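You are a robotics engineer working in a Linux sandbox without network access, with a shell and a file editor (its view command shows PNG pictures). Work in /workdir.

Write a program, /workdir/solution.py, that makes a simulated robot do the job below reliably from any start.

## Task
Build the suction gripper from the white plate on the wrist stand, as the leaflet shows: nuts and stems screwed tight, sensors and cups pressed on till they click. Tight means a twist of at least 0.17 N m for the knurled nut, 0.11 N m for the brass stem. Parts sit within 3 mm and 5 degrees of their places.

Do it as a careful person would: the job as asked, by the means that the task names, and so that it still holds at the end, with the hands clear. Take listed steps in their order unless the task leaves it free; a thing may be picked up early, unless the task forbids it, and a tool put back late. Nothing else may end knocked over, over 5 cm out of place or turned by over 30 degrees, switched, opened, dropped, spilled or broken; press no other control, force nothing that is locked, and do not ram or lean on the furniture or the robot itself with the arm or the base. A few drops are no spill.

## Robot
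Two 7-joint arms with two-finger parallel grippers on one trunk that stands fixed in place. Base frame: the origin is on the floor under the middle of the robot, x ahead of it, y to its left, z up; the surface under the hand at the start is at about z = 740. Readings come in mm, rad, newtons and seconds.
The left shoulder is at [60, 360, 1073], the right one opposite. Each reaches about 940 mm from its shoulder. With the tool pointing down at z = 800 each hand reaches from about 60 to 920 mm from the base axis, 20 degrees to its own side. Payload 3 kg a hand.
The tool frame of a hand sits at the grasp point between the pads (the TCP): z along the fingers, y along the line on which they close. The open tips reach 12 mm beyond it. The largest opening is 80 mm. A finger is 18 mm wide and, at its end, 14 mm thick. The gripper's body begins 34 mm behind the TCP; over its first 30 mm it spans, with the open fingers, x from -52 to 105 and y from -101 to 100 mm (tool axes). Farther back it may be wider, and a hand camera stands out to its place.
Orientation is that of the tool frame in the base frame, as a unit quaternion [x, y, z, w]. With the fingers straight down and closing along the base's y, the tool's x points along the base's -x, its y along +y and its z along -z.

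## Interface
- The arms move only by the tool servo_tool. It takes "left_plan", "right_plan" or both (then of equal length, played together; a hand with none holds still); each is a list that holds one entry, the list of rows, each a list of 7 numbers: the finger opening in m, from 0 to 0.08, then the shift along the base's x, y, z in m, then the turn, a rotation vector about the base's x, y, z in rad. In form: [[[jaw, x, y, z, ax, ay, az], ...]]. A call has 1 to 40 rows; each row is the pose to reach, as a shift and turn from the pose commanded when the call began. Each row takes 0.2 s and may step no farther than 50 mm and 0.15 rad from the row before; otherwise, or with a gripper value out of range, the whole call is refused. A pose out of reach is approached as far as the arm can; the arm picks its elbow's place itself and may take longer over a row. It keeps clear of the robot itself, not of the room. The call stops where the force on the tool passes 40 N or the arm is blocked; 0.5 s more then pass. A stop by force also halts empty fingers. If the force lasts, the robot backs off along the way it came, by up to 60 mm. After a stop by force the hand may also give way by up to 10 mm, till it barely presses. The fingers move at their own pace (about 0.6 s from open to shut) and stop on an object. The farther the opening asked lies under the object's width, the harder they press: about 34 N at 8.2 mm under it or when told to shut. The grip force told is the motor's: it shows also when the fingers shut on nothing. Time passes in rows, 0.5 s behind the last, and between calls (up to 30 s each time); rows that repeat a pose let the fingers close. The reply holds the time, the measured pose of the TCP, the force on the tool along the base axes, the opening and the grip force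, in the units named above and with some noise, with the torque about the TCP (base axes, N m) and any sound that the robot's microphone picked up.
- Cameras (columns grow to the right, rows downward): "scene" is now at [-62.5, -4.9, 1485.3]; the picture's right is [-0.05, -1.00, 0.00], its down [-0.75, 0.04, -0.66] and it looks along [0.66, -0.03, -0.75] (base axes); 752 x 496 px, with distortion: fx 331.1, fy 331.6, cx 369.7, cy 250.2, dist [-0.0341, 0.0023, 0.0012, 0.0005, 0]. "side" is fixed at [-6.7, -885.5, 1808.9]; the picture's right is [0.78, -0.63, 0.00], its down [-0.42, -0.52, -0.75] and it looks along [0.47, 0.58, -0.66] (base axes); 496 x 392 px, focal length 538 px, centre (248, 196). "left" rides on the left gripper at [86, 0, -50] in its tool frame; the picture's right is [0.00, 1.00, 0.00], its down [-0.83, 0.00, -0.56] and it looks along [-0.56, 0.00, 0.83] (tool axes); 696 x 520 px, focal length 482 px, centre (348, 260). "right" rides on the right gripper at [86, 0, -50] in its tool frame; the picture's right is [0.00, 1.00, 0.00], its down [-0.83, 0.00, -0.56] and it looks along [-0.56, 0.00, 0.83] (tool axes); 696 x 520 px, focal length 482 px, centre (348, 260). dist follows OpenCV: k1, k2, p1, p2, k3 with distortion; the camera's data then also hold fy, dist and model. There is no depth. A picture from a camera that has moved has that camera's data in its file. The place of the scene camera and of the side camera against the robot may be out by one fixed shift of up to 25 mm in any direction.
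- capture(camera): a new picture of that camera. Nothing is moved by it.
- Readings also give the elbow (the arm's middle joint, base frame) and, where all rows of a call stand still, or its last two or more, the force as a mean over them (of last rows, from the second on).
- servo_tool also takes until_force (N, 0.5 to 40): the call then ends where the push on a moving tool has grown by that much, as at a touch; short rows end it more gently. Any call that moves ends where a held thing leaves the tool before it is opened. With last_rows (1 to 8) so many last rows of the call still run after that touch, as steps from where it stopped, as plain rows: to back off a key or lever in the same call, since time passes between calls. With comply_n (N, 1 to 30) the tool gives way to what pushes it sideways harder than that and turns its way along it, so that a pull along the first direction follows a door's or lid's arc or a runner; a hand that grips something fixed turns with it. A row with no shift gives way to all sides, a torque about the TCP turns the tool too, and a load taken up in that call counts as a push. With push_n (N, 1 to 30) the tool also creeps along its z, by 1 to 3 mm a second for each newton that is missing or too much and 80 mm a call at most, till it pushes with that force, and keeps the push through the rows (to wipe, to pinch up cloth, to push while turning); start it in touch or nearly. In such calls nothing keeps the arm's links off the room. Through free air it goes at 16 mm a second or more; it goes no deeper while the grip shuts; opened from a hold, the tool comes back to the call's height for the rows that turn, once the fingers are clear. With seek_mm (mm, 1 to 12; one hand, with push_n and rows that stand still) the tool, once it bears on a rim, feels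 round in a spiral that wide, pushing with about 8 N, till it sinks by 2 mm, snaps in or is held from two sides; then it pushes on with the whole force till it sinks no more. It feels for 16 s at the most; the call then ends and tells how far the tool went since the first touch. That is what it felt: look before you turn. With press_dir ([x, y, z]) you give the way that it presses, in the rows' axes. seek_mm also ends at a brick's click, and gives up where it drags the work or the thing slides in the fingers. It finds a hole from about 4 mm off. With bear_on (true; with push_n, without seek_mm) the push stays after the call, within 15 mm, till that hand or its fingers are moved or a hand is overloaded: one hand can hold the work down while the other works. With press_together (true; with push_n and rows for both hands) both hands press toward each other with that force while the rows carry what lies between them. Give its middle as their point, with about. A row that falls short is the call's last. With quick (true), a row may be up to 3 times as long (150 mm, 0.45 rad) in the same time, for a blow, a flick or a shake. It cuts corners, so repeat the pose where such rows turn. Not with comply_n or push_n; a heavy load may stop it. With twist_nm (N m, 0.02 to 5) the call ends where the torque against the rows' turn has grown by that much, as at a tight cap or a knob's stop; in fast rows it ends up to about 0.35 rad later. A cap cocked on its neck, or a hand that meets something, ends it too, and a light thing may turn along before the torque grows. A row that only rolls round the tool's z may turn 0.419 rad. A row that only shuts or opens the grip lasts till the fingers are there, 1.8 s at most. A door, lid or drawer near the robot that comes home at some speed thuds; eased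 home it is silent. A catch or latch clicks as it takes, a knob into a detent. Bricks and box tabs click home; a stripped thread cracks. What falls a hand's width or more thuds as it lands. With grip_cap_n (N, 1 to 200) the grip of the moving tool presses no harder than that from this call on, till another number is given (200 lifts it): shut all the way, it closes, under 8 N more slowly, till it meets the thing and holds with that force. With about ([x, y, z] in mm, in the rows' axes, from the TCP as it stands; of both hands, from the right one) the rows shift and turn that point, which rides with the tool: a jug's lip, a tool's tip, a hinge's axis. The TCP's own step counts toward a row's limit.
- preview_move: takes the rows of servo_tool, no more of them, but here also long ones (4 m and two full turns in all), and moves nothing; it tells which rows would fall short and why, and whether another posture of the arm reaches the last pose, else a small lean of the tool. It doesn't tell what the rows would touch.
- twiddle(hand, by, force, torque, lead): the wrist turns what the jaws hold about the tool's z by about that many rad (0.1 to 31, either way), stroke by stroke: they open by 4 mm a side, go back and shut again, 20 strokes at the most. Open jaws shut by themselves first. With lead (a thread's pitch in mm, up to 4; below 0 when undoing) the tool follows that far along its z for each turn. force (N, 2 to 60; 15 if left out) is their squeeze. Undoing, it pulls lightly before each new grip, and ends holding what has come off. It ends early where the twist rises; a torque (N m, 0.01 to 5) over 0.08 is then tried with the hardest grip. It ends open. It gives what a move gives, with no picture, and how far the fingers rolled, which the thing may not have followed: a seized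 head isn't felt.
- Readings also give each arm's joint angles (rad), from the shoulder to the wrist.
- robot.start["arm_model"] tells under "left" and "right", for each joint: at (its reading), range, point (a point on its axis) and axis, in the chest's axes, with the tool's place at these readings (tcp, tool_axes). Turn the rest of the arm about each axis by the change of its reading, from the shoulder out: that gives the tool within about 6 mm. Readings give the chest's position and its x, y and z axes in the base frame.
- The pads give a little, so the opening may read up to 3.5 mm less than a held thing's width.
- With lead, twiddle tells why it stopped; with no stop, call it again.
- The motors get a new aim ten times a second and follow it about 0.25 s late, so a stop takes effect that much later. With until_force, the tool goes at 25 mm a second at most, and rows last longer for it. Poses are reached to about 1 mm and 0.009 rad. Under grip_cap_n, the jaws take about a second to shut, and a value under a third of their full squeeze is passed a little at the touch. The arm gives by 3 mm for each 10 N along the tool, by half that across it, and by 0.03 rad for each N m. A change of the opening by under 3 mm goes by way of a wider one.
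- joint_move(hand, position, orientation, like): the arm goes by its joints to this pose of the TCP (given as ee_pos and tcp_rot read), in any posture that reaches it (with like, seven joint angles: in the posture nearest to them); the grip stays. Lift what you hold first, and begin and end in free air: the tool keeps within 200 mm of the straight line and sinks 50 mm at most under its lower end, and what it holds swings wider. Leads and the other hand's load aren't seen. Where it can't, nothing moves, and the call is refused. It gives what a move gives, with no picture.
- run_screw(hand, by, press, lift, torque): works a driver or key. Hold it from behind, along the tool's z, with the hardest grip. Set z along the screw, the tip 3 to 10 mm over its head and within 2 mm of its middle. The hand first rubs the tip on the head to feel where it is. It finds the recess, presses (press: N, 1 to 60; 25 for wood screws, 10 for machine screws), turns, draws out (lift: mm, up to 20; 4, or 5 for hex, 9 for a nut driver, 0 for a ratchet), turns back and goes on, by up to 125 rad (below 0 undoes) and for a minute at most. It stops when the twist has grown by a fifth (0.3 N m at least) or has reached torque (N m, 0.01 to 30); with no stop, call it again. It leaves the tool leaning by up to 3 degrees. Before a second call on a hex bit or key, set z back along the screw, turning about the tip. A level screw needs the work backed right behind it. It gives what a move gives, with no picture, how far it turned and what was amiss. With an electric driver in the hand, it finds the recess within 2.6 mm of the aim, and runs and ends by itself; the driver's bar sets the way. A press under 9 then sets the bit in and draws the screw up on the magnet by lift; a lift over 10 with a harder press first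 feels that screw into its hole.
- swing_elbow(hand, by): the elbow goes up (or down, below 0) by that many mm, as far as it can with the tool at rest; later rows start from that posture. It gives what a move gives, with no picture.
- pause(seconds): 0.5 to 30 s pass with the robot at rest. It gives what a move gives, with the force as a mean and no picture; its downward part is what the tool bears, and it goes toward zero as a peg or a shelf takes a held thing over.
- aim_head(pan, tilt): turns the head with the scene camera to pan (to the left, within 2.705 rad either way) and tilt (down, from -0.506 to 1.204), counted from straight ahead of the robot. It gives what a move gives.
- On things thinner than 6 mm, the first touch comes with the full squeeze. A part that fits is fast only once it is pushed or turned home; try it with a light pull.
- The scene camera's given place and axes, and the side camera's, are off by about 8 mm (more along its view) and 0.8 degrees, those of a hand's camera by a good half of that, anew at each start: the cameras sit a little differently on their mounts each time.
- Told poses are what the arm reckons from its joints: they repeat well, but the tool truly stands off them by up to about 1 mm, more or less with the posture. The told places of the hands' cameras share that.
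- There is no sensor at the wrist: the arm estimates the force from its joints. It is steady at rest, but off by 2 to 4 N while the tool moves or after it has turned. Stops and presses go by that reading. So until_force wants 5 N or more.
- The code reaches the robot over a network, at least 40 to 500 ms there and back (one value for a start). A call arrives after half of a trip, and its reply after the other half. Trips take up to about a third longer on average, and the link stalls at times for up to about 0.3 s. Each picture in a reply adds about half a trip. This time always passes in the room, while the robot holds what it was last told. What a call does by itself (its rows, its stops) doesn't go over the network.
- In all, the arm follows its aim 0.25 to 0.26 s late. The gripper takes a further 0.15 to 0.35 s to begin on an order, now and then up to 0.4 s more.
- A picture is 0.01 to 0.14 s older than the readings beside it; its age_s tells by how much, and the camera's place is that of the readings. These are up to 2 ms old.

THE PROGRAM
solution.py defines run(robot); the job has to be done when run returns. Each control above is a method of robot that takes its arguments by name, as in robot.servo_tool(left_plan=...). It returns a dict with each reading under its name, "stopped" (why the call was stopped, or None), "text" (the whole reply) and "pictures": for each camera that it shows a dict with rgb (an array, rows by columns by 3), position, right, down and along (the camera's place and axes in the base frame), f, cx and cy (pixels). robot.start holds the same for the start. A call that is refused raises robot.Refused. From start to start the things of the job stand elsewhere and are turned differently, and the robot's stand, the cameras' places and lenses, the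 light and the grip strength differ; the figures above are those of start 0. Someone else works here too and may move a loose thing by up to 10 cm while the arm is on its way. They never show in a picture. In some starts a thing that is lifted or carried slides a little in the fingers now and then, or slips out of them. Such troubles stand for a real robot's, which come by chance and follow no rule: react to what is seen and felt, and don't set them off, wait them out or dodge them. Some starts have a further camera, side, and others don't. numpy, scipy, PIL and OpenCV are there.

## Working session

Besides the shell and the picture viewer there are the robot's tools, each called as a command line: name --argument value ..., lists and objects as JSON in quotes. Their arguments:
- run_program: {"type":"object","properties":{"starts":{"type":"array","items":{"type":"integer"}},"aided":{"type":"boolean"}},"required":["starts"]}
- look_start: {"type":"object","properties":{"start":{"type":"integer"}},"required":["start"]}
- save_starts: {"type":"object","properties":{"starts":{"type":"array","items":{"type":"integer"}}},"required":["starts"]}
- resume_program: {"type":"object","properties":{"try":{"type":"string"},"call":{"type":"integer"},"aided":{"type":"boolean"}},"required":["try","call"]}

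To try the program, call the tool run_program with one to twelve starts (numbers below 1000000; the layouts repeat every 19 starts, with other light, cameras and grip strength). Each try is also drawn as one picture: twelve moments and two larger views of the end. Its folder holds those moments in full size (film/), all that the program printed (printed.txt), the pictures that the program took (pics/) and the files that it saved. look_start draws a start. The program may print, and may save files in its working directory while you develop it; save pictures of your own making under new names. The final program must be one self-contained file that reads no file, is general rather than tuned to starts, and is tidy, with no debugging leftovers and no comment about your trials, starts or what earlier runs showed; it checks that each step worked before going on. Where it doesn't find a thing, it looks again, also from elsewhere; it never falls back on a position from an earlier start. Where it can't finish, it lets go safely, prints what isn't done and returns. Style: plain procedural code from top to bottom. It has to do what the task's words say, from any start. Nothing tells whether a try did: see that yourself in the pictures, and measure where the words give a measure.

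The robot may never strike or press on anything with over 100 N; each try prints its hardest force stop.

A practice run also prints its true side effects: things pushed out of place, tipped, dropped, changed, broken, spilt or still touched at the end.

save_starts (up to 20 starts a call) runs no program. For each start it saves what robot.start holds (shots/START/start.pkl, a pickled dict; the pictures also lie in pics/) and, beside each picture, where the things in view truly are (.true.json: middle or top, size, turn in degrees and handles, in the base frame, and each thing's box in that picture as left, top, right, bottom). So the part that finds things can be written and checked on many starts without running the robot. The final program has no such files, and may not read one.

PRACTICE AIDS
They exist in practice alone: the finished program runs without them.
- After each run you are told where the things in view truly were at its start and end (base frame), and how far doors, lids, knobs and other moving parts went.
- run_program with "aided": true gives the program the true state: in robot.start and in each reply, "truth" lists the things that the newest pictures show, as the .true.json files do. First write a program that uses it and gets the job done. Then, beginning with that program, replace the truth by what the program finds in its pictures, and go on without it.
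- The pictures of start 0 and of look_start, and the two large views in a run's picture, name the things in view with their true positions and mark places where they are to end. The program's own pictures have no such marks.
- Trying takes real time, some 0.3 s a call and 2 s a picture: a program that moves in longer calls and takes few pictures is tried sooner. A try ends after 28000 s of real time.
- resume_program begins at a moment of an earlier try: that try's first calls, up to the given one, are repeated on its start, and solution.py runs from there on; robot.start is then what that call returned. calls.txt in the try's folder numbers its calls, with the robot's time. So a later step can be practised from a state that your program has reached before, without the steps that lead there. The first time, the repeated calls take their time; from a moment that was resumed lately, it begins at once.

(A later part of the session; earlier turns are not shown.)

```bash
cd /workdir/dev; cat src/5_stock.py src/6_handling.py
```

```text
# ---------------------------------------------------------------------------------------------------------------------
# Keeping track of the bench
# ---------------------------------------------------------------------------------------------------------------------

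# Places (x, y, yaw) high over the bench from which the left hand surveys it, in two rounds; the right hand mirrors them.
SURVEYS = ([(445, 420, 0), (585, 420, 0), (715, 420, 0), (700, 150, 0), (585, 150, 0), (445, 150, 0)],
           [(450, 560, -0.9), (700, 580, -1.5), (760, 330, -1.8), (680, 60, -1.8), (560, 250, -1.0), (400, 30, -0.3)])


def missing():
    wanted = {"stand": 1, "spacer": 1, "plate": 1, **{kind: len(seats) for kind, seats in SEATS.items()}}
    return [kind for kind, count in wanted.items() if len(things_of(kind)) < count]


def calibrate(hand, plate):
    """Finds the camera's true seat by looking at the plate's holes with the hand turned three ways."""
    place = plate["p"] + [0, 55 * SIDE[hand], 0]
    views = [look_from(hand, np.append(place + height * UP, [bearing(hand, place) + SIDE[hand] * turn, 0]))
             for turn, height in ((0, 180), (1.5, 150), (0, 115), (-1.65, 150))]
    mount, error = solve_mount(views, plate)
    trace("MOUNT", hand, mount[:3], np.degrees(mount[3:]), error)  # DEV
    if error > 0.9:
        raise Setback(f"the {hand} camera's pictures of the plate do not agree")
    cell["mount"][hand] = mount


def find_things(views, kinds):
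    for kind in kinds:
        if not things_of(kind):
            levels = [TABLE + height_of("rest")] + [TABLE] * len(things_of("rest")) if kind == "plate" else [TABLE]
            found = [thing for thing in (find_large(views, kind, level) for level in levels) if thing]
            cell["things"] += sorted(found, key=lambda thing: -thing["score"])[:1]


def survey():
    """Forgets where the loose things were and finds them anew, from other places too if one is missing."""
    views = []
    for places in SURVEYS:
        for hand in sorted(SIDE, key=lambda name: name != cell["hand"]):
            cell["jaw"][hand] = 80.0
            views += [look_from(hand, np.array([x, y * SIDE[hand], TABLE + 360, yaw * SIDE[hand], -0.21]))
                      for x, y, yaw in places]
        if not things_of("rest"):
            cell["bench"], cell["things"] = find_bench(views), []
            find_things(views, ("plate", "holder", "stand", "leaflet"))
            if not things_of("plate"):
                continue
            for hand in sorted(SIDE, key=lambda name: name != cell["hand"]):
                if not cell["mount"][hand].any():
                    calibrate(hand, the("plate"))
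            views = [mounted(view, cell["mount"][view["hand"]]) for view in views]
        cell["things"] = [thing for thing in cell["things"] if thing["fitted"]]
        find_things(views, ("plate", "holder", "stand", "leaflet", "spacer"))
        if not things_of("rest"):
            cell["things"].append(make("rest", [*the("plate")["p"][:2], TABLE], the("plate")["R"]))
        for thing in things_of("stand", "rest"):
            thing["fitted"] = True
        find_small(views, SEATS)
        for kind, seats in SEATS.items():
            for spare in sorted(things_of(kind), key=lambda thing: -thing["fitted"] or -thing["score"])[len(seats):]:
                trace("EXTRA", brief(spare))  # DEV
                cell["things"] = others(spare)
        trace("SURVEY", *[brief(thing) for thing in cell["things"]])  # DEV
        if not missing():
            return


def gone(views, thing):
    """Whether the views show bare bench where the thing should be."""
    pieces, shares = coloured(thing["kind"])[0][0], []
    for view in views:
        if ((placed(thing, np.vstack(pieces)) - view["eye"]) @ view["axes"][2]).min() > 30:
            inside = 1 - grown(1 - silhouette(view, thing, pieces), 3 * pixels_per_mm(view, thing["p"]))
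            green = view["green"][:int(view["floor"])][inside[:int(view["floor"])] > 0]
            if len(green) > 50 * pixels_per_mm(view, thing["p"]) ** 2:
                shares.append(green.mean())
    return min(shares, default=0) > 0.6


def inspect(hand, thing, grasp):
    """Looks closely at a thing that is about to be picked up and corrects what is known of it."""
    kind = thing["kind"]
    cell["jaw"][hand] = opening_for(kind)
    views = look_closely(hand, grasp)
    cell["things"] = others(thing)
    if kind in SEATS:
        spot = placed(thing, np.vstack(coloured(kind)[0][0]).mean(axis=0))
        found = settled(views, thing, (5, 3, 1.5))
        if found["score"] < 0.55 or tilt_of(found) > 0.5:
            again = explain(views, views[0], project(views[0], spot), [kind])
            found = again if again and again["score"] > found["score"] else found
        found = settled(views, found, (1.5, 1), give=0.3)
    else:
        found, share = fit(views, thing, features_of(thing), [8, 8, 1, 0.003, 0.003, 0.1], (8, 4, 1.5, 1))
        found["score"] = share + 0.1
    trace("INSPECT", hand, brief(thing), "->", brief(found))  # DEV
    if found["score"] < 0.42:
        raise Setback(f"the {kind} is no longer where it was")
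    for other in loose(*SHAPES):
        if span(other["p"] - thing["p"]) < 200 and gone(views, other):
            trace("GONE", brief(other))  # DEV
            raise Setback(f"the {other['kind']} next to the {kind} is no longer where it was")
    cell["things"].append(found)
    cell["inspected"] = (hand, found, grasp)


# ---------------------------------------------------------------------------------------------------------------------
# Picking up and putting down
# ---------------------------------------------------------------------------------------------------------------------

ROOM_NEEDED = (4.5, 8)


def opening_for(kind):
    return WIDTH[kind] + (12.0 if kind in SEATS else 22.0)


def seat_of(kind, offset=0.0):
    """The part as it is to sit, at this offset along the plate."""
    base = ([thing for thing in things_of("plate") if thing["fitted"] and kind in SEATS] + [the("stand")])[0]
    axes = turned(heading(base))
    return make(kind, [*(base["p"] + offset * axes[:, 0])[:2], TABLE + HOME[kind]], axes)


def built_before(kind):
    """What may be on the stand by the time that a part of this kind is fetched."""
    last = max(index for index, step in enumerate(STEPS) if step[0] == kind)
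    return [seat_of(*step) for step in STEPS[:last]]


def grasps_of(thing, onward):
    """Poses that hold the thing, with their costs. Onward ones take it straight to its seat, or upright if it lies."""
    kind, upright = thing["kind"], tilt_of(thing) < 0.5
    floor = placed(thing, SKIN[kind])[:, 2].min() - (height_of("rest") if kind == "plate" else 0)
    if abs(thing["R"][2, 2]) > 0.9:
        turns, spot = np.arange(-36, 37, 1 if kind in SEATS else 12) * np.pi / 12, placed(thing, UP * GRIP_HEIGHT[kind])
        pitches = [0] if onward and upright or kind == "plate" else [0.44] if onward else [0, -0.25, -0.45, -0.62, -0.72, -0.82, 0.25, 0.44]
        spot[2] = max(spot[2], middle(thing)[2])
    else:
        turns, spot = np.arange(-3, 4, 2 if onward else 1) * np.pi, placed(thing, UP * LYING_GRIP[kind])
        pitches = [0.44] if onward else [0, -0.25, -0.45, -0.62, -0.72, 0.25]
    for turn, pitch in ((turn, pitch) for turn in turns for pitch in pitches):
        pose = np.append(spot, [heading(thing) + turn, pitch])
        lack = max(max(floor, TABLE) + 2.2 + 12 * np.cos(pitch) + 9 * abs(np.sin(pitch)) - spot[2], 0)
        off_flats = abs(wrapped(turn, np.pi / 3)) > 0.1 and kind == "stem"
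        for aside in (0,) if kind in SEATS else (0, -4, 4, -8, 8):
            yield (np.append(placed(tool_at(pose), [0, aside, -lack / np.cos(pitch)]), pose[3:]),
                   14 * abs(pitch) + 9 * off_flats + 2 * abs(aside))


def ways_to_hold(things, hands, onward, more=(), least=2.5):
    """(hand, thing, grasp) for the grasps that have room and are in reach, the best first."""
    ways = []
    for thing in things:
        points = obstacles(others(thing) + list(more), thing["p"])
        for grasp, cost in grasps_of(thing, onward):
            able = [hand for hand in hands if strain(hand, grasp) < np.inf]
            gap = clearance(grasp, opening_for(thing["kind"]), points) if able else 0
            for hand in able if gap > least else []:
                effort = strain(hand, grasp) + abs(grasp[3] - bearing(hand, grasp)) + 3 * (hand != cell["hand"])
                ways.append((cost + effort + 100 / min(gap, 16) - 8 * just_inspected(hand, thing, grasp),
                             (hand, thing, grasp)))
    return [way for _, way in sorted(ways, key=lambda pair: pair[0])]


def just_inspected(hand, thing, grasp):
    last_hand, last_thing, last_grasp = cell["inspected"]
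    return hand == last_hand and thing is last_thing and span((grasp - last_grasp)[3:]) < 0.6


def held_by(tool, thing):
    """The thing in the tool frame once the fingers have pushed it into their middle."""
    load = seen_from(tool, thing)
    return dict(load, p=load["p"] * [1, 0, 1])


def pose_for(load, place, yaw, pitch):
    """The pose that sets the load down with its middle over the place and its lowest point on it."""
    hanging = carried_by(tool_at([0, 0, 0, yaw, pitch]), load)
    corner = placed(hanging, np.vstack(SHAPES[load["kind"]]))[:, 2].min()
    return np.append(place - [*middle(hanging)[:2], corner], [yaw, pitch])


def upright_pitch(load):
    return np.arctan2(-load["R"][0, 2], -load["R"][2, 2])


def free_places(things, room):
    """Places with this much room on the bench, each with its room."""
    taken = 1 - cell["bench"]
    for thing in things:
        taken |= footprint(thing, SHAPES[thing["kind"]])
    rooms = cv2.distanceTransform(1 - taken, cv2.DIST_L2, 5) * CHART_STEP
    places = np.array([[x, y, TABLE] for x in range(400, 760, 18) for y in range(-540, 541, 18)])
    return [(place, free) for place, free in zip(places, sample(rooms, on_chart(places))) if free > room]


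def ways_to_put(hand, load, start, pitch, takers, things):
    """Poses that put the load down where one of the takers can pick it up onward, the best first."""
    kind, tipping = load["kind"], abs(pitch - start[4]) > 0.5
    future, yaws = things + built_before(kind), start[3] + np.arange(-6, 7) * np.pi / 6
    if kind == "plate":
        places = [(placed(the("rest"), [x, y, height_of("rest")]), -3 * abs(y))
                  for x in (0, -50, 50) for y in range(-27, 28, 3)]
        yaws = [start[3] + wrapped(heading(the("rest")) - start[3], np.pi)]
    else:
        places = free_places(future, span(SKIN[kind][:, :2]).max() + 27)
    for holder in things_of("holder") if tipping else []:
        places += [(placed(holder, [x, y, height_of("holder")]), 40)
                   for x, y in [(-68, 0), (68, 0)] + [(x, y) for x in (-28, 28) for y in (-40, 40)]]
    options = []
    for place, room in places:
        ease = [strain(taker, np.append(place + 20 * UP, [bearing(taker, place), 0])) for taker in takers]
        for yaw in yaws if min(ease) < np.inf else []:
            pose = np.append(place + 25 * UP, [yaw, pitch])
            effort = strain(hand, pose) + abs(yaw - start[3]) + 2 * tipping * abs(winding(hand, pose))
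            if effort < np.inf:
                options.append((effort + np.minimum(ease, 30).sum() + span(place - start[:3]) / 60 - min(room, 65) / 4,
                                place, yaw))
    now, later = obstacles(things), obstacles(future)
    for _, place, yaw in sorted(options, key=lambda option: option[0]):
        pose = pose_for(load, place, yaw, pitch)
        if clearance(pose, opening_for(kind), now) > (5 if tipping else 9) \
                and any(min(strain(taker, grasp) for taker in takers) < np.inf
                        and clearance(grasp, opening_for(kind), later) > ROOM_NEEDED[kind in SEATS] + 3
                        for grasp, _ in grasps_of(carried_by(tool_at(pose), load), True)):
            yield pose


def path_over(start, goal, things, load=None):
    """The corners from a pose in free air to just over the goal and down to it."""
    return route(start, raised(goal, 40) if load else backed(goal, 60), 60, things, load) + [goal]


def pick_up(hand, thing, grasp):
    kind = thing["kind"]
    cell["inspected"] = (None, None, None)
    if span((pose_of(hand) - grasp)[3:]) > 0.05:
        travel(hand, backed(grasp, 55))
    move(hand, backed(grasp, 36))
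    move(hand, grasp, until_force=12)
    if span(tool_of(hand)["p"] - grasp[:3]) > 2.5:
        raise Setback(f"the fingers did not get round the {kind}")
    load = held_by(tool_of(hand), thing)
    set_jaw(hand, 0, grip_cap_n=200)
    trace("GRASP", hand, brief(thing), grasp, "load", load["p"], "opening", reading(hand, "opening"))  # DEV
    if not WIDTH[kind] - 7 < reading(hand, "opening") < WIDTH[kind] + 3:
        raise Setback(f"the fingers did not close on the {kind}")
    cell["things"], cell["load"] = others(thing), load
    move(hand, *([raised(grasp, 3)] if grasp[4] else []), backed(grasp, 55), pace=25)


def check_load(hand):
    """Measures how the load sits in the fingers; returns how far it has slid."""
    load, tool = cell["load"], tool_of(hand)
    kind = load["kind"]
    if reading(hand, "opening") < 5:
        raise Setback(f"the {kind} has slipped out of the fingers")
    view = look(hand)
    view["floor"] = len(view["light"]) - 2
    features = [([piece], "rgb") for piece in HOLES.get(kind, [])] + [(SHAPES[kind], "rgb")]
    held, share = fit([view], carried_by(tool, load), features, [1, 1, 0.5, 0.002, 0.004, 0.1 if kind == "stem" else 0.01],
                      (3, 1.5, 0.8), tool["R"])
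    cell["load"] = seen_from(tool, held)
    trace("LOAD", kind, load["p"], "->", cell["load"]["p"], "share", round(share, 2))  # DEV
    return span(cell["load"]["p"] - load["p"])


def let_go(hand, opening):
    """Opens the fingers and draws them back."""
    cell["load"] = None
    set_jaw(hand, opening)
    move(hand, backed(pose_of(hand), 55), pace=30)


def put_down(hand, pose):
    travel(hand, raised(pose, 30))
    check_load(hand)
    move(hand, raised(pose, 12))
    move(hand, raised(pose, -1), pace=3, until_force=7)
    thing = carried_by(tool_of(hand), cell["load"])
    if tilt_of(thing) < 0.5:
        levels = supports(thing["p"]) + [TABLE + height_of("rest")] * (thing["kind"] == "plate")
        thing = make(thing["kind"], [*thing["p"][:2], min(levels, key=lambda z: abs(z - thing["p"][2]))], turned(heading(thing)))
    trace("PUT", hand, brief(thing), pose)  # DEV
    cell["things"].append(thing)
    let_go(hand, opening_for(thing["kind"]))


def plan_shift(things, takers):
    """A way to move one of the things to where a taker can go on with it: (hand, thing, grasp, pose to put it)."""
    lying = [thing for thing in things if tilt_of(thing) > 0.5]
    for tipping, ways in ((True, ways_to_hold(lying, SIDE, True)), (False, ways_to_hold(things, SIDE, False))):
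        for hand, thing, grasp in ways[:10]:
            work_with(hand)
            there = path_over(pose_of(hand), grasp, cell["things"])
            if not can_reach(hand, *there):
                continue
            load, clear = held_by(tool_at(grasp), thing), backed(grasp, 55)
            puts = ways_to_put(hand, load, grasp, upright_pitch(load) if tipping else grasp[4], takers, others(thing))
            for pose in unlike(puts, 10):
                if can_reach(hand, *there[:-1], *path_over(clear, pose, others(thing), load)):
                    return hand, thing, grasp, pose
    return None


def unlike(poses, count):
    """The first few poses that differ clearly from those before them."""
    tried = []
    for pose in poses:
        if all(span((pose - other) / [120, 120, 120, 0.4, 0.4]) > 1 for other in tried):
            yield pose
            tried.append(pose)
            if len(tried) == count:
                return


def shift(things, takers):
    """One move toward getting one of the things free, upright and to a taker; returns whether there was one."""
    near = [other for other in loose(*SEATS) if not other.get("shifted") and all(other is not thing for thing in things)
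            and any(span(other["p"] - thing["p"]) < 130 for thing in things)]
    plan = plan_shift(things, takers) or plan_shift(near, SIDE)
    trace("PLAN", plan and (plan[0], brief(plan[1]), plan[2], plan[3]))  # DEV
    if plan and just_inspected(*plan[:3]):
        pick_up(*plan[:3])
        put_down(plan[0], plan[3])
        cell["things"][-1]["shifted"] = True
    elif plan:
        inspect(*plan[:3])
    return plan is not None


def make_room():
    """Stands up what lies, and moves the parts that could no longer be picked up once the plate is on."""
    for _ in range(60):
        awkward = [thing for thing in loose("plate", *SEATS) if tilt_of(thing) > 0.5
                   or not ways_to_hold([thing], SIDE, True, built_before(thing["kind"]), ROOM_NEEDED[thing["kind"] in SEATS])]
        trace("AWKWARD", *[brief(thing) for thing in awkward])  # DEV
        if not awkward or not shift(awkward, SIDE):
            return


def fetch(hand, kind):
    """Ends with a part of this kind upright in this hand."""
    for _ in range(14):
        if not loose(kind):
            raise Setback(f"no loose {kind} is to be seen")
        ways = ways_to_hold([thing for thing in loose(kind) if tilt_of(thing) < 0.5], [hand], True)
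        if ways:
            work_with(hand)
        way = next((way for way in ways[:12] if can_reach(hand, *path_over(pose_of(hand), way[2], cell["things"]))), None)
        if way and just_inspected(*way):
            return pick_up(*way)
        if way:
            inspect(*way)
        elif not shift(loose(kind), [hand]):
            break
    raise Setback(f"no {kind} can be picked up")
```

```bash
cd /workdir/dev; cat src/7_fitting.py; cat devhooks.py build.py
```

```text
# ---------------------------------------------------------------------------------------------------------------------
# Fitting the parts
# ---------------------------------------------------------------------------------------------------------------------

def choose_hand(seat):
    """The hand for a seat, and its pose with the part home."""
    kind, options = seat["kind"], []
    points = obstacles(cell["things"], seat["p"])
    upright = [thing for thing in loose(kind) if tilt_of(thing) < 0.5]
    for hand in SIDE:
        detour = 0 if ways_to_hold(upright, [hand], True) else 8
        for quarter in range(-6, 7, 1 if kind in SEATS else 2):
            pose = np.append(placed(seat, UP * GRIP_HEIGHT[kind]), [heading(seat) + quarter * np.pi / 2, 0])
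            gap = clearance(pose, opening_for(kind), points[points[:, 2] > pose[2] - 13] if kind in SEATS else points[:0])
            if gap > 3 or kind == "nut":
                options.append((2 * strain(hand, pose) + abs(winding(hand, pose)) + detour + 2 * (hand != cell["hand"])
                                + (0 if kind == "nut" else 100 / min(gap, 12)), hand, pose))
    for cost, hand, pose in sorted(options, key=lambda option: option[0]):
        if cost < np.inf:
            work_with(hand)
            if can_reach(hand, *path_over(pose_of(hand), pose, cell["things"])):
                return hand, pose
    raise Setback(f"no hand reaches the place of the {kind}")


def look_at_seat(hand, pose, kind):
    cell["jaw"][hand] = opening_for(kind)
    return look_closely(hand, pose, above=0 if kind in SEATS else 40)


def measure_seat(views, kind, offset):
    """The part as it is to sit, by what the views show of the stand, the plate or the stem that takes it."""
    if kind == "cup":
        stem = part_on(seat_of("stem", offset), views)
        seat, share = (make(kind, placed(stem, 24 * UP), seat_of(kind)["R"]), 1) if stem else (None, 0)
    elif kind in SEATS:
        plate, fitted = the("plate"), [thing for thing in things_of(*SEATS) if thing["fitted"]]
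        holes = [rim for rim in HOLES["plate"]
                 if all(span(placed(plate, rim.mean(axis=0)) - thing["p"]) > 20 for thing in fitted)]
        plate = fit(views, plate, coloured("plate") + [(holes, "dark")], [2, 2, 0.5, 0, 0, 0.01], (4, 2, 1))[0]
        seat = make(kind, placed(plate, [offset, 0, HOME[kind] - HOME["plate"]]), plate["R"])
        trace("  plate", brief(seat))  # DEV
        seat, share = fit(views, seat, SEAT_MARKS[kind], [1, 1, 0.2, 0, 0, 0], (2, 1, 0.7))
    else:
        stand, share = fit(views, the("stand"), features_of(the("stand")), [3, 3, 1, 0, 0, 0.03], (4, 2, 1))
        seat = make(kind, placed(stand, UP * HOME[kind]), stand["R"])
    if share < 0.2:
        raise Setback(f"the place of the {kind} is not to be seen")
    trace("SEAT", brief(seat), round(share, 2))  # DEV
    return seat


def part_on(seat, views):
    """The part that the views show on this seat, or None."""
    kind, found = seat["kind"], []
    for lift in np.arange(0, MEETS[kind] + 1, 3.5):
        for yaw in (0, 0.35, 0.7) if kind == "stem" else (0,):
            guess = make(kind, seat["p"] + lift * UP, turned(heading(seat) + yaw))
            lean = 0.02 if kind in SEATS else 0.005
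            part, share = fit(views, guess, features_of(guess), [2, 2, 2, lean, lean, 0.2], (3, 1.5, 1))
            found.append(dict(part, score=share if kind in HOLES else (2 * likeness(views, part) + share) / 3))
    part = max(found, key=lambda thing: thing["score"])
    trace("ON SEAT", brief(part), "off", part["p"] - seat["p"])  # DEV
    return dict(part, fitted=True) if part["score"] > 0.3 else None


def height_over(hand, seat):
    return carried_by(tool_of(hand), cell["load"])["p"][2] - seat["p"][2]


def push(hand, force, **options):
    send(hand, np.zeros((6, 6)), push_n=force, **options)


def insert(hand, pose, seat):
    """Brings the load over its seat and lowers it till it has entered, feeling for the way in if need be."""
    kind = seat["kind"]
    pose = np.append(pose[:3], [pose[3] + wrapped(heading(seat) - pose[3], np.pi / 2), 0])
    travel(hand, raised(pose, MEETS[kind] + 22))
    if check_load(hand) > 2:
        raise Setback(f"the {kind} has slid in the fingers")
    if kind in HOLES:
        pose[3] += wrapped(heading(seat) - heading(carried_by(tool_at(pose), cell["load"])), np.pi)
    pose[:3] += seat["p"] - carried_by(tool_at(pose), cell["load"])["p"]
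    move(hand, raised(pose, MEETS[kind] + 4), pace=15)
    move(hand, raised(pose, -1.5), pace=4 if kind in HOLES else 2.5, until_force=8)
    trace("TOUCH", kind, carried_by(tool_of(hand), cell["load"])["p"] - seat["p"])  # DEV
    if height_over(hand, seat) > ENTERED[kind]:
        push(hand, 8)
        trace("PUSHED", kind, carried_by(tool_of(hand), cell["load"])["p"] - seat["p"])  # DEV
    if height_over(hand, seat) > ENTERED[kind]:
        push(hand, 8, seek_mm=4)
        trace("SOUGHT", kind, carried_by(tool_of(hand), cell["load"])["p"] - seat["p"])  # DEV
    if height_over(hand, seat) > ENTERED[kind]:
        raise Setback(f"the {kind} does not go in")
    note_part(dict(carried_by(tool_of(hand), cell["load"]), fitted=True))


def note_part(part):
    """Keeps the part that is on the present seat, or None."""
    cell["things"] = others(cell["part"]) + ([part] if part else [])
    cell["part"] = part


def press_home(hand, seat):
    for force in (12, 18, 25):
        push(hand, force)
        trace("PRESS", force, carried_by(tool_of(hand), cell["load"])["p"] - seat["p"], cell["heard"])  # DEV
        if "snap" in cell["heard"] or "click" in cell["heard"]:
            return
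    raise Setback(f"the {seat['kind']} did not click")


def room_to_roll(hand):
    """How far the hand can turn clockwise and back, with a margin."""
    return np.abs(cell["reply"][f"{hand} joints allow a turn about the tool's z of"]) - 0.2


def stroke(hand, kind, angle, squeeze, step=0.41):
    """Grips the part, turns it and lets go. Returns the twist that it bore: what the reading drops by on letting go."""
    set_jaw(hand, 0, grip_cap_n=squeeze)
    roll(hand, angle, step, twist_nm=1.2)
    twist = reading(hand, "ft_torque")[2]
    set_jaw(hand, WIDTH[kind] + 9)
    trace("STROKE", kind, round(angle, 2), squeeze, round(twist - reading(hand, "ft_torque")[2], 2))  # DEV
    return twist - reading(hand, "ft_torque")[2]


def screw_tight(hand, seat):
    kind = seat["kind"]
    push(hand, 6)
    angle = min(room_to_roll(hand)[0], 3.5)
    roll(hand, angle, twist_nm=1.2)
    cell["load"] = None
    set_jaw(hand, WIDTH[kind] + 9)
    height = seat["p"][2] + GRIP_HEIGHT[kind] + 1
    while angle < 2 * np.pi * (TURNS[kind] + 4):
        if angle > 2 * np.pi * TURNS[kind]:
            roll(hand, -1.5)
            if any(stroke(hand, kind, 0.3, 24, 0.1) > 1.4 * TIGHT[kind] for _ in range(3)):
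                return
        roll(hand, -room_to_roll(hand)[1])
        move(hand, np.array([*seat["p"][:2], height + max(TURNS[kind] - angle / 6.28, 0), pose_of(hand)[3], 0]))
        angle += room_to_roll(hand)[0]
        stroke(hand, kind, room_to_roll(hand)[0], 8)
    raise Setback(f"the {kind} does not get tight")


def fit_part(kind, offset):
    """Puts one part in its place, makes it fast and checks how it sits."""
    if kind in HOLES and not cell["part"]:
        make_room()
    if cell["part"]:
        hand, pose, seat = cell["seat"]
        note_part(part_on(seat, look_at_seat(hand, pose, kind)))
        if not cell["part"]:
            raise Setback(f"the {kind} has left its place")
        move(hand, np.append(placed(cell["part"], UP * GRIP_HEIGHT[kind]), pose[3:]), until_force=12)
        cell["load"] = held_by(tool_of(hand), cell["part"])
        set_jaw(hand, 0, grip_cap_n=8 if kind in TIGHT else 200)
    else:
        hand, pose = choose_hand(seat_of(kind, offset))
        seat = measure_seat(look_at_seat(hand, pose, kind), kind, offset)
        fetch(hand, kind)
        cell["seat"], cell["heard"] = (hand, pose, seat), ""
        insert(hand, pose, seat)
    if kind in TIGHT:
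        screw_tight(hand, seat)
    elif kind in SEATS:
        press_home(hand, seat)
    let_go(hand, opening_for(kind))
    part = part_on(seat, look_at_seat(hand, pose, kind))
    if not part or span(part["p"] - seat["p"]) > 2.8 or tilt_of(part) > np.radians(5):
        raise Setback(f"the {kind} does not sit right")
    note_part(part)
    cell["part"] = None


def clear_hand():
    """After a setback: sets down what the hand carries, or lets go of what sits on the stand, and draws back."""
    hand, load = cell["hand"], cell["load"]
    if load and not cell["part"] and reading(hand, "opening") > 5:
        move(hand, raised(pose_of(hand), 50), pace=15)
        start = pose_of(hand)
        for pose in unlike(ways_to_put(hand, load, start, start[4], [hand], cell["things"]), 10):
            if can_reach(hand, *path_over(start, pose, cell["things"], load)):
                return put_down(hand, pose)
        move(hand, raised(start, TABLE + 14 - start[2]), until_force=7)
    if pose_of(hand)[2] < TABLE + 250:
        let_go(hand, min(max(cell["jaw"][hand], reading(hand, "opening") + 10), 80))
    cell["load"] = None


def run(robot):
    start = robot.start
    cell.update(robot=robot, reply=start, arms=start["arm_model"], things=[], tint={}, heard="", hand="left",
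                load=None, part=None, inspected=(None, None, None), mount={hand: np.zeros(6) for hand in SIDE},
                offsets={hand: [] for hand in SIDE}, jaw={hand: 80.0 for hand in SIDE})
    cell["aim"] = {hand: tool_of(hand) for hand in SIDE}
    steps, setbacks = STEPS, 0
    steps = dev_start(steps)  # DEV
    while steps and setbacks < 6:
        try:
            if setbacks:
                clear_hand()
            if setbacks or not cell["things"]:
                survey()
            dev_step(steps)  # DEV
            fit_part(*steps[0])
            steps, setbacks = steps[1:], 0
        except (Setback, robot.Refused) as setback:
            print(f"Setback with the {steps[0][0]}: {setback}")
            dev_setback(setback)  # DEV
            setbacks += 1
    try:
        if steps:
            clear_hand()
        park(cell["hand"])
    except (Setback, robot.Refused) as setback:
        print(f"The hand could not be drawn clear: {setback}")
    if steps:
        print("Not done:", ", ".join(f"{kind} at {offset} mm" for kind, offset in steps))
    else:
        print("The suction gripper is built.")


# DEV hooks
import sys, pickle, time, traceback, base64, zlib
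np.set_printoptions(precision=2, suppress=True, linewidth=300)
DEV = {"n": 0, "calls": 0, "setbacks": 0, "max_setbacks": MAX_SETBACKS}
def trace(*a):
    line = " ".join(str(v) for v in (f"[{DEV['calls']} {cell.get('reply', {}).get('time', 0):.0f}s p{DEV['n']}]",) + a)
    with open("trace.txt", "a") as f: f.write(line + "\n")
def brief(t):
    return f"{t['kind']}({t['p'][0]:.1f},{t['p'][1]:.1f},{t['p'][2]:.1f} y{np.degrees(heading(t)):.1f} t{np.degrees(tilt_of(t)):.0f} s{t.get('score', 0):.2f})"
def extra():
    return [l[:230] for l in cell["reply"]["text"].split("\n") if not l.startswith(("left_", "right_", "left joints", "right joints", "chest", "head", "time", "stops so far"))] or ""
class Spy:
    def __init__(self, robot): self.r = robot; self.start = robot.start; self.Refused = robot.Refused
    def __getattr__(self, name):
        def call(**kw):
            DEV["calls"] += 1
            reply = getattr(self.r, name)(**kw)
            if name == "capture":
                DEV["n"] += 1
                DEV["truth"] = reply.get("truth")
            return reply
        return call
_make_view = make_view
def make_view(hand, picture):
    if "robot" in cell:
        ok, jpg = cv2.imencode(".png", picture["rgb"][..., ::-1])
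        pickle.dump({"hand": hand, "picture": dict(picture, rgb=None), "png": jpg, "truth": DEV.get("truth"), "tool": tool_of(hand),
                     "cell": {k: cell[k] for k in ("things", "mount", "tint", "load", "part")}}, open(f"v{DEV['n']:03d}.pkl", "wb"))
    return _make_view(hand, picture)
def dev_start(steps):
    cell["robot"] = Spy(cell["robot"])
    if STATE:
        state = pickle.loads(zlib.decompress(base64.b64decode(STATE)))
        steps = state.pop("steps"); DEV.update(state.pop("dev")); cell.update(state)
    return steps
def dev_step(steps):
    trace("STEP", steps[0], "cpu", round(time.process_time()))
    state = {k: v for k, v in cell.items() if k not in ("robot", "reply")}
    pickle.dump(dict(state, steps=steps, dev={"calls": DEV["calls"], "n": DEV["n"]}), open(f"state{DEV['calls']}.pkl", "wb"))
def dev_setback(setback):
    trace("SETBACK", setback, traceback.format_exc()[-900:])
    DEV["setbacks"] += 1
    if DEV["setbacks"] > DEV["max_setbacks"]: raise RuntimeError("dev stop")
_run = run
def run(robot):
    if STATE: robot.start["arm_model"] = None
    _run(robot)
    print("time", cell["reply"]["time"], "calls", DEV["calls"], "pictures", DEV["n"], "setbacks", DEV["setbacks"])
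"""python build.py final | dev [max_setbacks] [state.pkl] [extra.py]"""
import glob,sys,base64,zlib
src=''.join(open(f).read() for f in sorted(glob.glob('/workdir/dev/src/[0-9]*.py')))
if sys.argv[1]=='final':
    src=''.join(l for l in src.splitlines(True) if not l.rstrip().endswith('# DEV'))
else:
    state=base64.b64encode(zlib.compress(open(sys.argv[3],'rb').read())).decode() if len(sys.argv)>3 and sys.argv[3]!='-' else ''
    src+=f'\nMAX_SETBACKS={sys.argv[2] if len(sys.argv)>2 else 99}\nSTATE={state!r}\n'+open('/workdir/dev/devhooks.py').read()
    if len(sys.argv)>4: src+=open(sys.argv[4]).read()
compile(src,'s','exec'); open('/workdir/solution.py','w').write(src); print(len(src.splitlines()),'lines')
```

```bash
cd /workdir/dev; python t3.py 7 10 17 11 2>&1 | grep -o 'leaflet[^|]*'; cat mock.py; python build.py dev 0
```

```text
leaflet e3.0 y0 s0.57 
leaflet e3.1 y-1 s0.53 
leaflet
leaflet e15.1 y-0 s0.67 
import os,sys,glob,json,pickle,shutil
os.environ['OMP_NUM_THREADS']='1'; os.environ['OPENBLAS_NUM_THREADS']='1'
s=int(sys.argv[1]); import warnings; warnings.filterwarnings('ignore',message='.*(multiply|cast)')
src=''.join(open(f).read() for f in sorted(glob.glob('/workdir/dev/src/[0-9]*.py')))+'\nMAX_SETBACKS=0\nSTATE=""\n'+open('/workdir/dev/devhooks.py').read()
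shutil.rmtree(f'/tmp/mock{s}',ignore_errors=True); os.makedirs(f'/tmp/mock{s}'); os.chdir(f'/tmp/mock{s}')
open('sol.py','w').write(src); exec(compile(src,f'/tmp/mock{s}/sol.py','exec')); cv2.setNumThreads(1)
NAMES={'spacer block':'spacer','white tool plate':'plate','knurled nut':'nut','brass stem':'stem','part sensor':'sensor','suction cup':'cup','stem holder':'holder','plate rest':'rest','leaflet':'leaflet'}
T={}
for f in glob.glob(f'/workdir/shots/{s}/pics/*.true.json')+glob.glob(f'/workdir/shots/{s}/*.true.json'):
    j=json.load(open(f))
    for t in (j if isinstance(j,list) else j['things']): T[t['name'],tuple(t['centre'])]=t
for f in glob.glob(f'/workdir/runs/009_start{s}/sv_*.pkl'):
    for t in pickle.load(open(f,'rb'))['truth']:
        if not any(k[0]==t['name'] and span(np.subtract(k[1],t['centre']))<25 for k in T): T[t['name'],tuple(t['centre'])]=t
W=[]
for t in T.values():
    k=NAMES.get(t['name'])
    if k:
        R=turned(np.radians(t['yaw']+(90 if s!=17 else -90)*(t['tilt']>45)),np.pi/2*(t['tilt']>45)); p=t['centre']-R[:,2]*height_of(k)/2
        if t['tilt']<45: p[2]=min((740,750,752),key=lambda z:abs(z-p[2]))
        W.append(make(k,p,R))
h=[t for t in W if t['kind']=='holder'][0]['p']
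STAND=make('stand',[660 if s==8 or h[0]<665 else 710,round((h[1]-305)/50)*50,740],turned(np.pi/2)); W.append(STAND)
0 and print(s,'stand',STAND['p'],'plate',[(t['p']-STAND['p'],round(np.degrees(heading(t)))) for t in W if t['kind']=='plate'],{k:sum(t['kind']==k for t in W) for k in SEATS})
COL={'stand':[(40,72,58),(20,20,20),(130,125,120),(200,200,200),(200,200,200)],'leaflet':[(160,155,135)],'holder':[(90,90,92)],'rest':[(30,30,30)]*3,'spacer':[(30,60,130)],'plate':[(190,188,175)],'nut':[(35,35,35)],'stem':[(130,100,25)]*3,'sensor':[(55,75,62)]*2+[(215,110,35)],'cup':[(35,35,35)]*3}
class Mock:
    class Refused(Exception): pass
    def __init__(self):
        self.start=pickle.load(open(f'/workdir/shots/{s}/start.pkl','rb')); self.t=0
        self.tool={h:make('tool',self.start[h+'_ee_pos'],turned(0,np.pi)) for h in SIDE}; self.yaw={h:0. for h in SIDE}; self.open={h:80 for h in SIDE}; self.held=None; self.worst=99
    def reply(self,stopped=None,text='',tz=0):
        r={'stopped':stopped,'text':text,'time':self.t}
        for h in SIDE:
            q7=SIDE[h]*(self.yaw[h]-bearing(h,self.tool[h]['p'])); assert -3.65<q7<2.08,(h,q7)
            a=[2.077-q7,-3.648-q7] if h=='right' else [q7+3.648,q7-2.077]
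            r.update({h+'_ee_pos':self.tool[h]['p'].copy(),h+'_tcp_rot':Rotation.from_matrix(self.tool[h]['R']).as_quat(),h+'_wrist_force':[0,0,0],h+'_ft_torque':[0,0,tz],h+'_opening':self.open[h],h+'_grasp_force':0,h+'_joint angles':[0]*6+[q7],h+" joints allow a turn about the tool's z of":a})
        return r
    def preview_move(self,**kw):
        (k,v),=kw.items()
        if len(v[0])>40: raise self.Refused('rows')
        return {'text':'every row is in reach'}
    def servo_tool(self,**kw):
        h='left' if 'left_plan' in kw else 'right'; rows=np.array(kw[h+'_plan'][0]); assert len(rows)<=40 and 0<=rows[0,0]<=.08
        t0=self.tool[h]; self.t+=.2*len(rows)+.8; stop=None; text=''; tz=0; jaw=rows[0,0]*1000
        if self.held and self.held[0]==h and jaw>0:
            w=self.held[1]; self.held=None
            if tilt_of(w)<.2: w['R']=turned(heading(w))
            if 'seat' not in w: w['p'][2]+=min((740,757),key=lambda z:abs(z-placed(w,SKIN[w['kind']])[:,2].min()))-placed(w,np.vstack(SHAPES[w['kind']]))[:,2].min()
        if not self.held:
            self.open[h]=jaw
            if jaw==0:
                w=min([w for w in W if w['kind'] in WIDTH],key=lambda w:span(middle(w)-t0['p']))
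                if span(middle(w)-t0['p'])<22: self.held=(h,w,seen_from(t0,w)); self.open[h]=WIDTH[w['kind']]-1
        for r in rows:
            n=make('tool',t0['p']+r[1:4]*1000,Rotation.from_rotvec(r[4:]).as_matrix()@t0['R']); o=self.tool[h]
            d=Rotation.from_matrix(n['R']@o['R'].T).as_rotvec(); assert span(n['p']-o['p'])<=50 and (span(d)<=.15 or span(d[:2])<.01 and span(d)<.419),(d,n['p']-o['p'])
            self.yaw[h]+=wrapped(heading(n)-heading(o)); self.tool[h]=n
            if self.held and self.held[0]==h:
                w=self.held[1]; k=w['kind']; c=carried_by(n,self.held[2])
                if 'seat' in w:
                    if k in TIGHT:
                        w['p'][2]=max(w['p'][2]+d[2]/6.28*1.25,740+HOME[k]); tz=.4*(w['p'][2]==740+HOME[k])
                    elif 'push_n' in kw and not text: n['p'][2]+=740+HOME[k]-w['p'][2]; w['p'][2]=740+HOME[k]; text='heard: snap'; break
                else:
                    w.update(p=c['p'],R=c['R']); z=740+HOME[k]+{'nut':8,'stem':3.5,'sensor':8,'cup':6}.get(k,0)
                    if abs(w['p'][0]-STAND['p'][0])<3 and abs(w['p'][1]-STAND['p'][1])<170 and z-6<w['p'][2]<z and 'until_force' in kw:
                        n['p'][2]+=z-w['p'][2]; w['p'][2]=z; w['seat']=1; stop='touch'; break
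            ob=obstacles([w for w in W if not (self.held and w is self.held[1]) and span(middle(w)-n['p'])>35],n['p'])
            g=clearance(np.append(n['p'],[heading(n),np.arctan2(-n['R'][2,0],-n['R'][2,2])]),self.open[h],ob)
            g=g if g>0 or n['p'][2]>780 else 99
            if g<1.5: trace('COLLISION',g,n['p'])
            self.worst=min(self.worst,g)
        return self.reply(stop,text,tz)
    def capture(self,camera):
        t=self.tool[camera]; ax=CAMERA_AXES_IN_TOOL@t['R'].T; v={'eye':placed(t,CAMERA_IN_TOOL),'axes':ax,'f':481.8*2,'centre':np.array([695.5,519.5])}
        im=np.zeros((1040,1392,3),np.uint8); im[:]=(90,80,60)
        def poly(P,c):
            d=(P-v['eye'])@ax[2]-8
            if d.max()<=0: return
            if d.min()<0: P=np.vstack([P[d>0]]+[a+(b-a)*da/(da-db) for a,da in zip(P[d>0],d[d>0]) for b,db in zip(P[d<=0],d[d<=0])])
            px=hull(v,P)[1].astype(np.float32)
            if abs(px).max()>3000:
                a,px=cv2.intersectConvexConvex(px,np.float32([[-9,-9],[1400,-9],[1400,1050],[-9,1050]]))
                if px is None: return
            cv2.fillConvexPoly(im,np.round(px*8).astype(np.int32),c,shift=3)
        poly(slab(760,1300,740)+[735,0,0],(72,99,82))
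        L=[]
        for w in W:
            for i,(p,c) in enumerate(zip(SHAPES[w['kind']],COL[w['kind']])):
                if w['kind']=='sensor' and i<2 and tilt_of(w)>1: c=(140,140,140)
                if w['kind']=='stand' and i>2:
                    x=STUDS[i-3]
                    for a,b in ((50,67),(68,75),(76,88)): L.append((placed(w,lathe((3.9,a),(3.9,b),x=x)),(235,235,235)))
                else: L.append((placed(w,p),c))
            L+=[(placed(w,p+.01*UP),(12,16,20)) for p in HOLES.get(w['kind'],[])]
        L+=[(placed(STAND,p),(130,130,130)) for p in SCREWS]
        for P,c in sorted(L,key=lambda l:l[0][:,2].max()): poly(P,c)
        return {'pictures':{camera:{'rgb':cv2.resize(im,(696,520),interpolation=cv2.INTER_AREA),'position':v['eye'],'right':ax[0],'down':ax[1],'along':ax[2],'f':481.8,'cx':348,'cy':260}}}
M=Mock()
try: run(M)
except RuntimeError: pass
print(s,'worst gap',round(M.worst,1),'puts',open('trace.txt').read().count(' PUT '),'cpu',round(time.process_time()))
1378 lines
```

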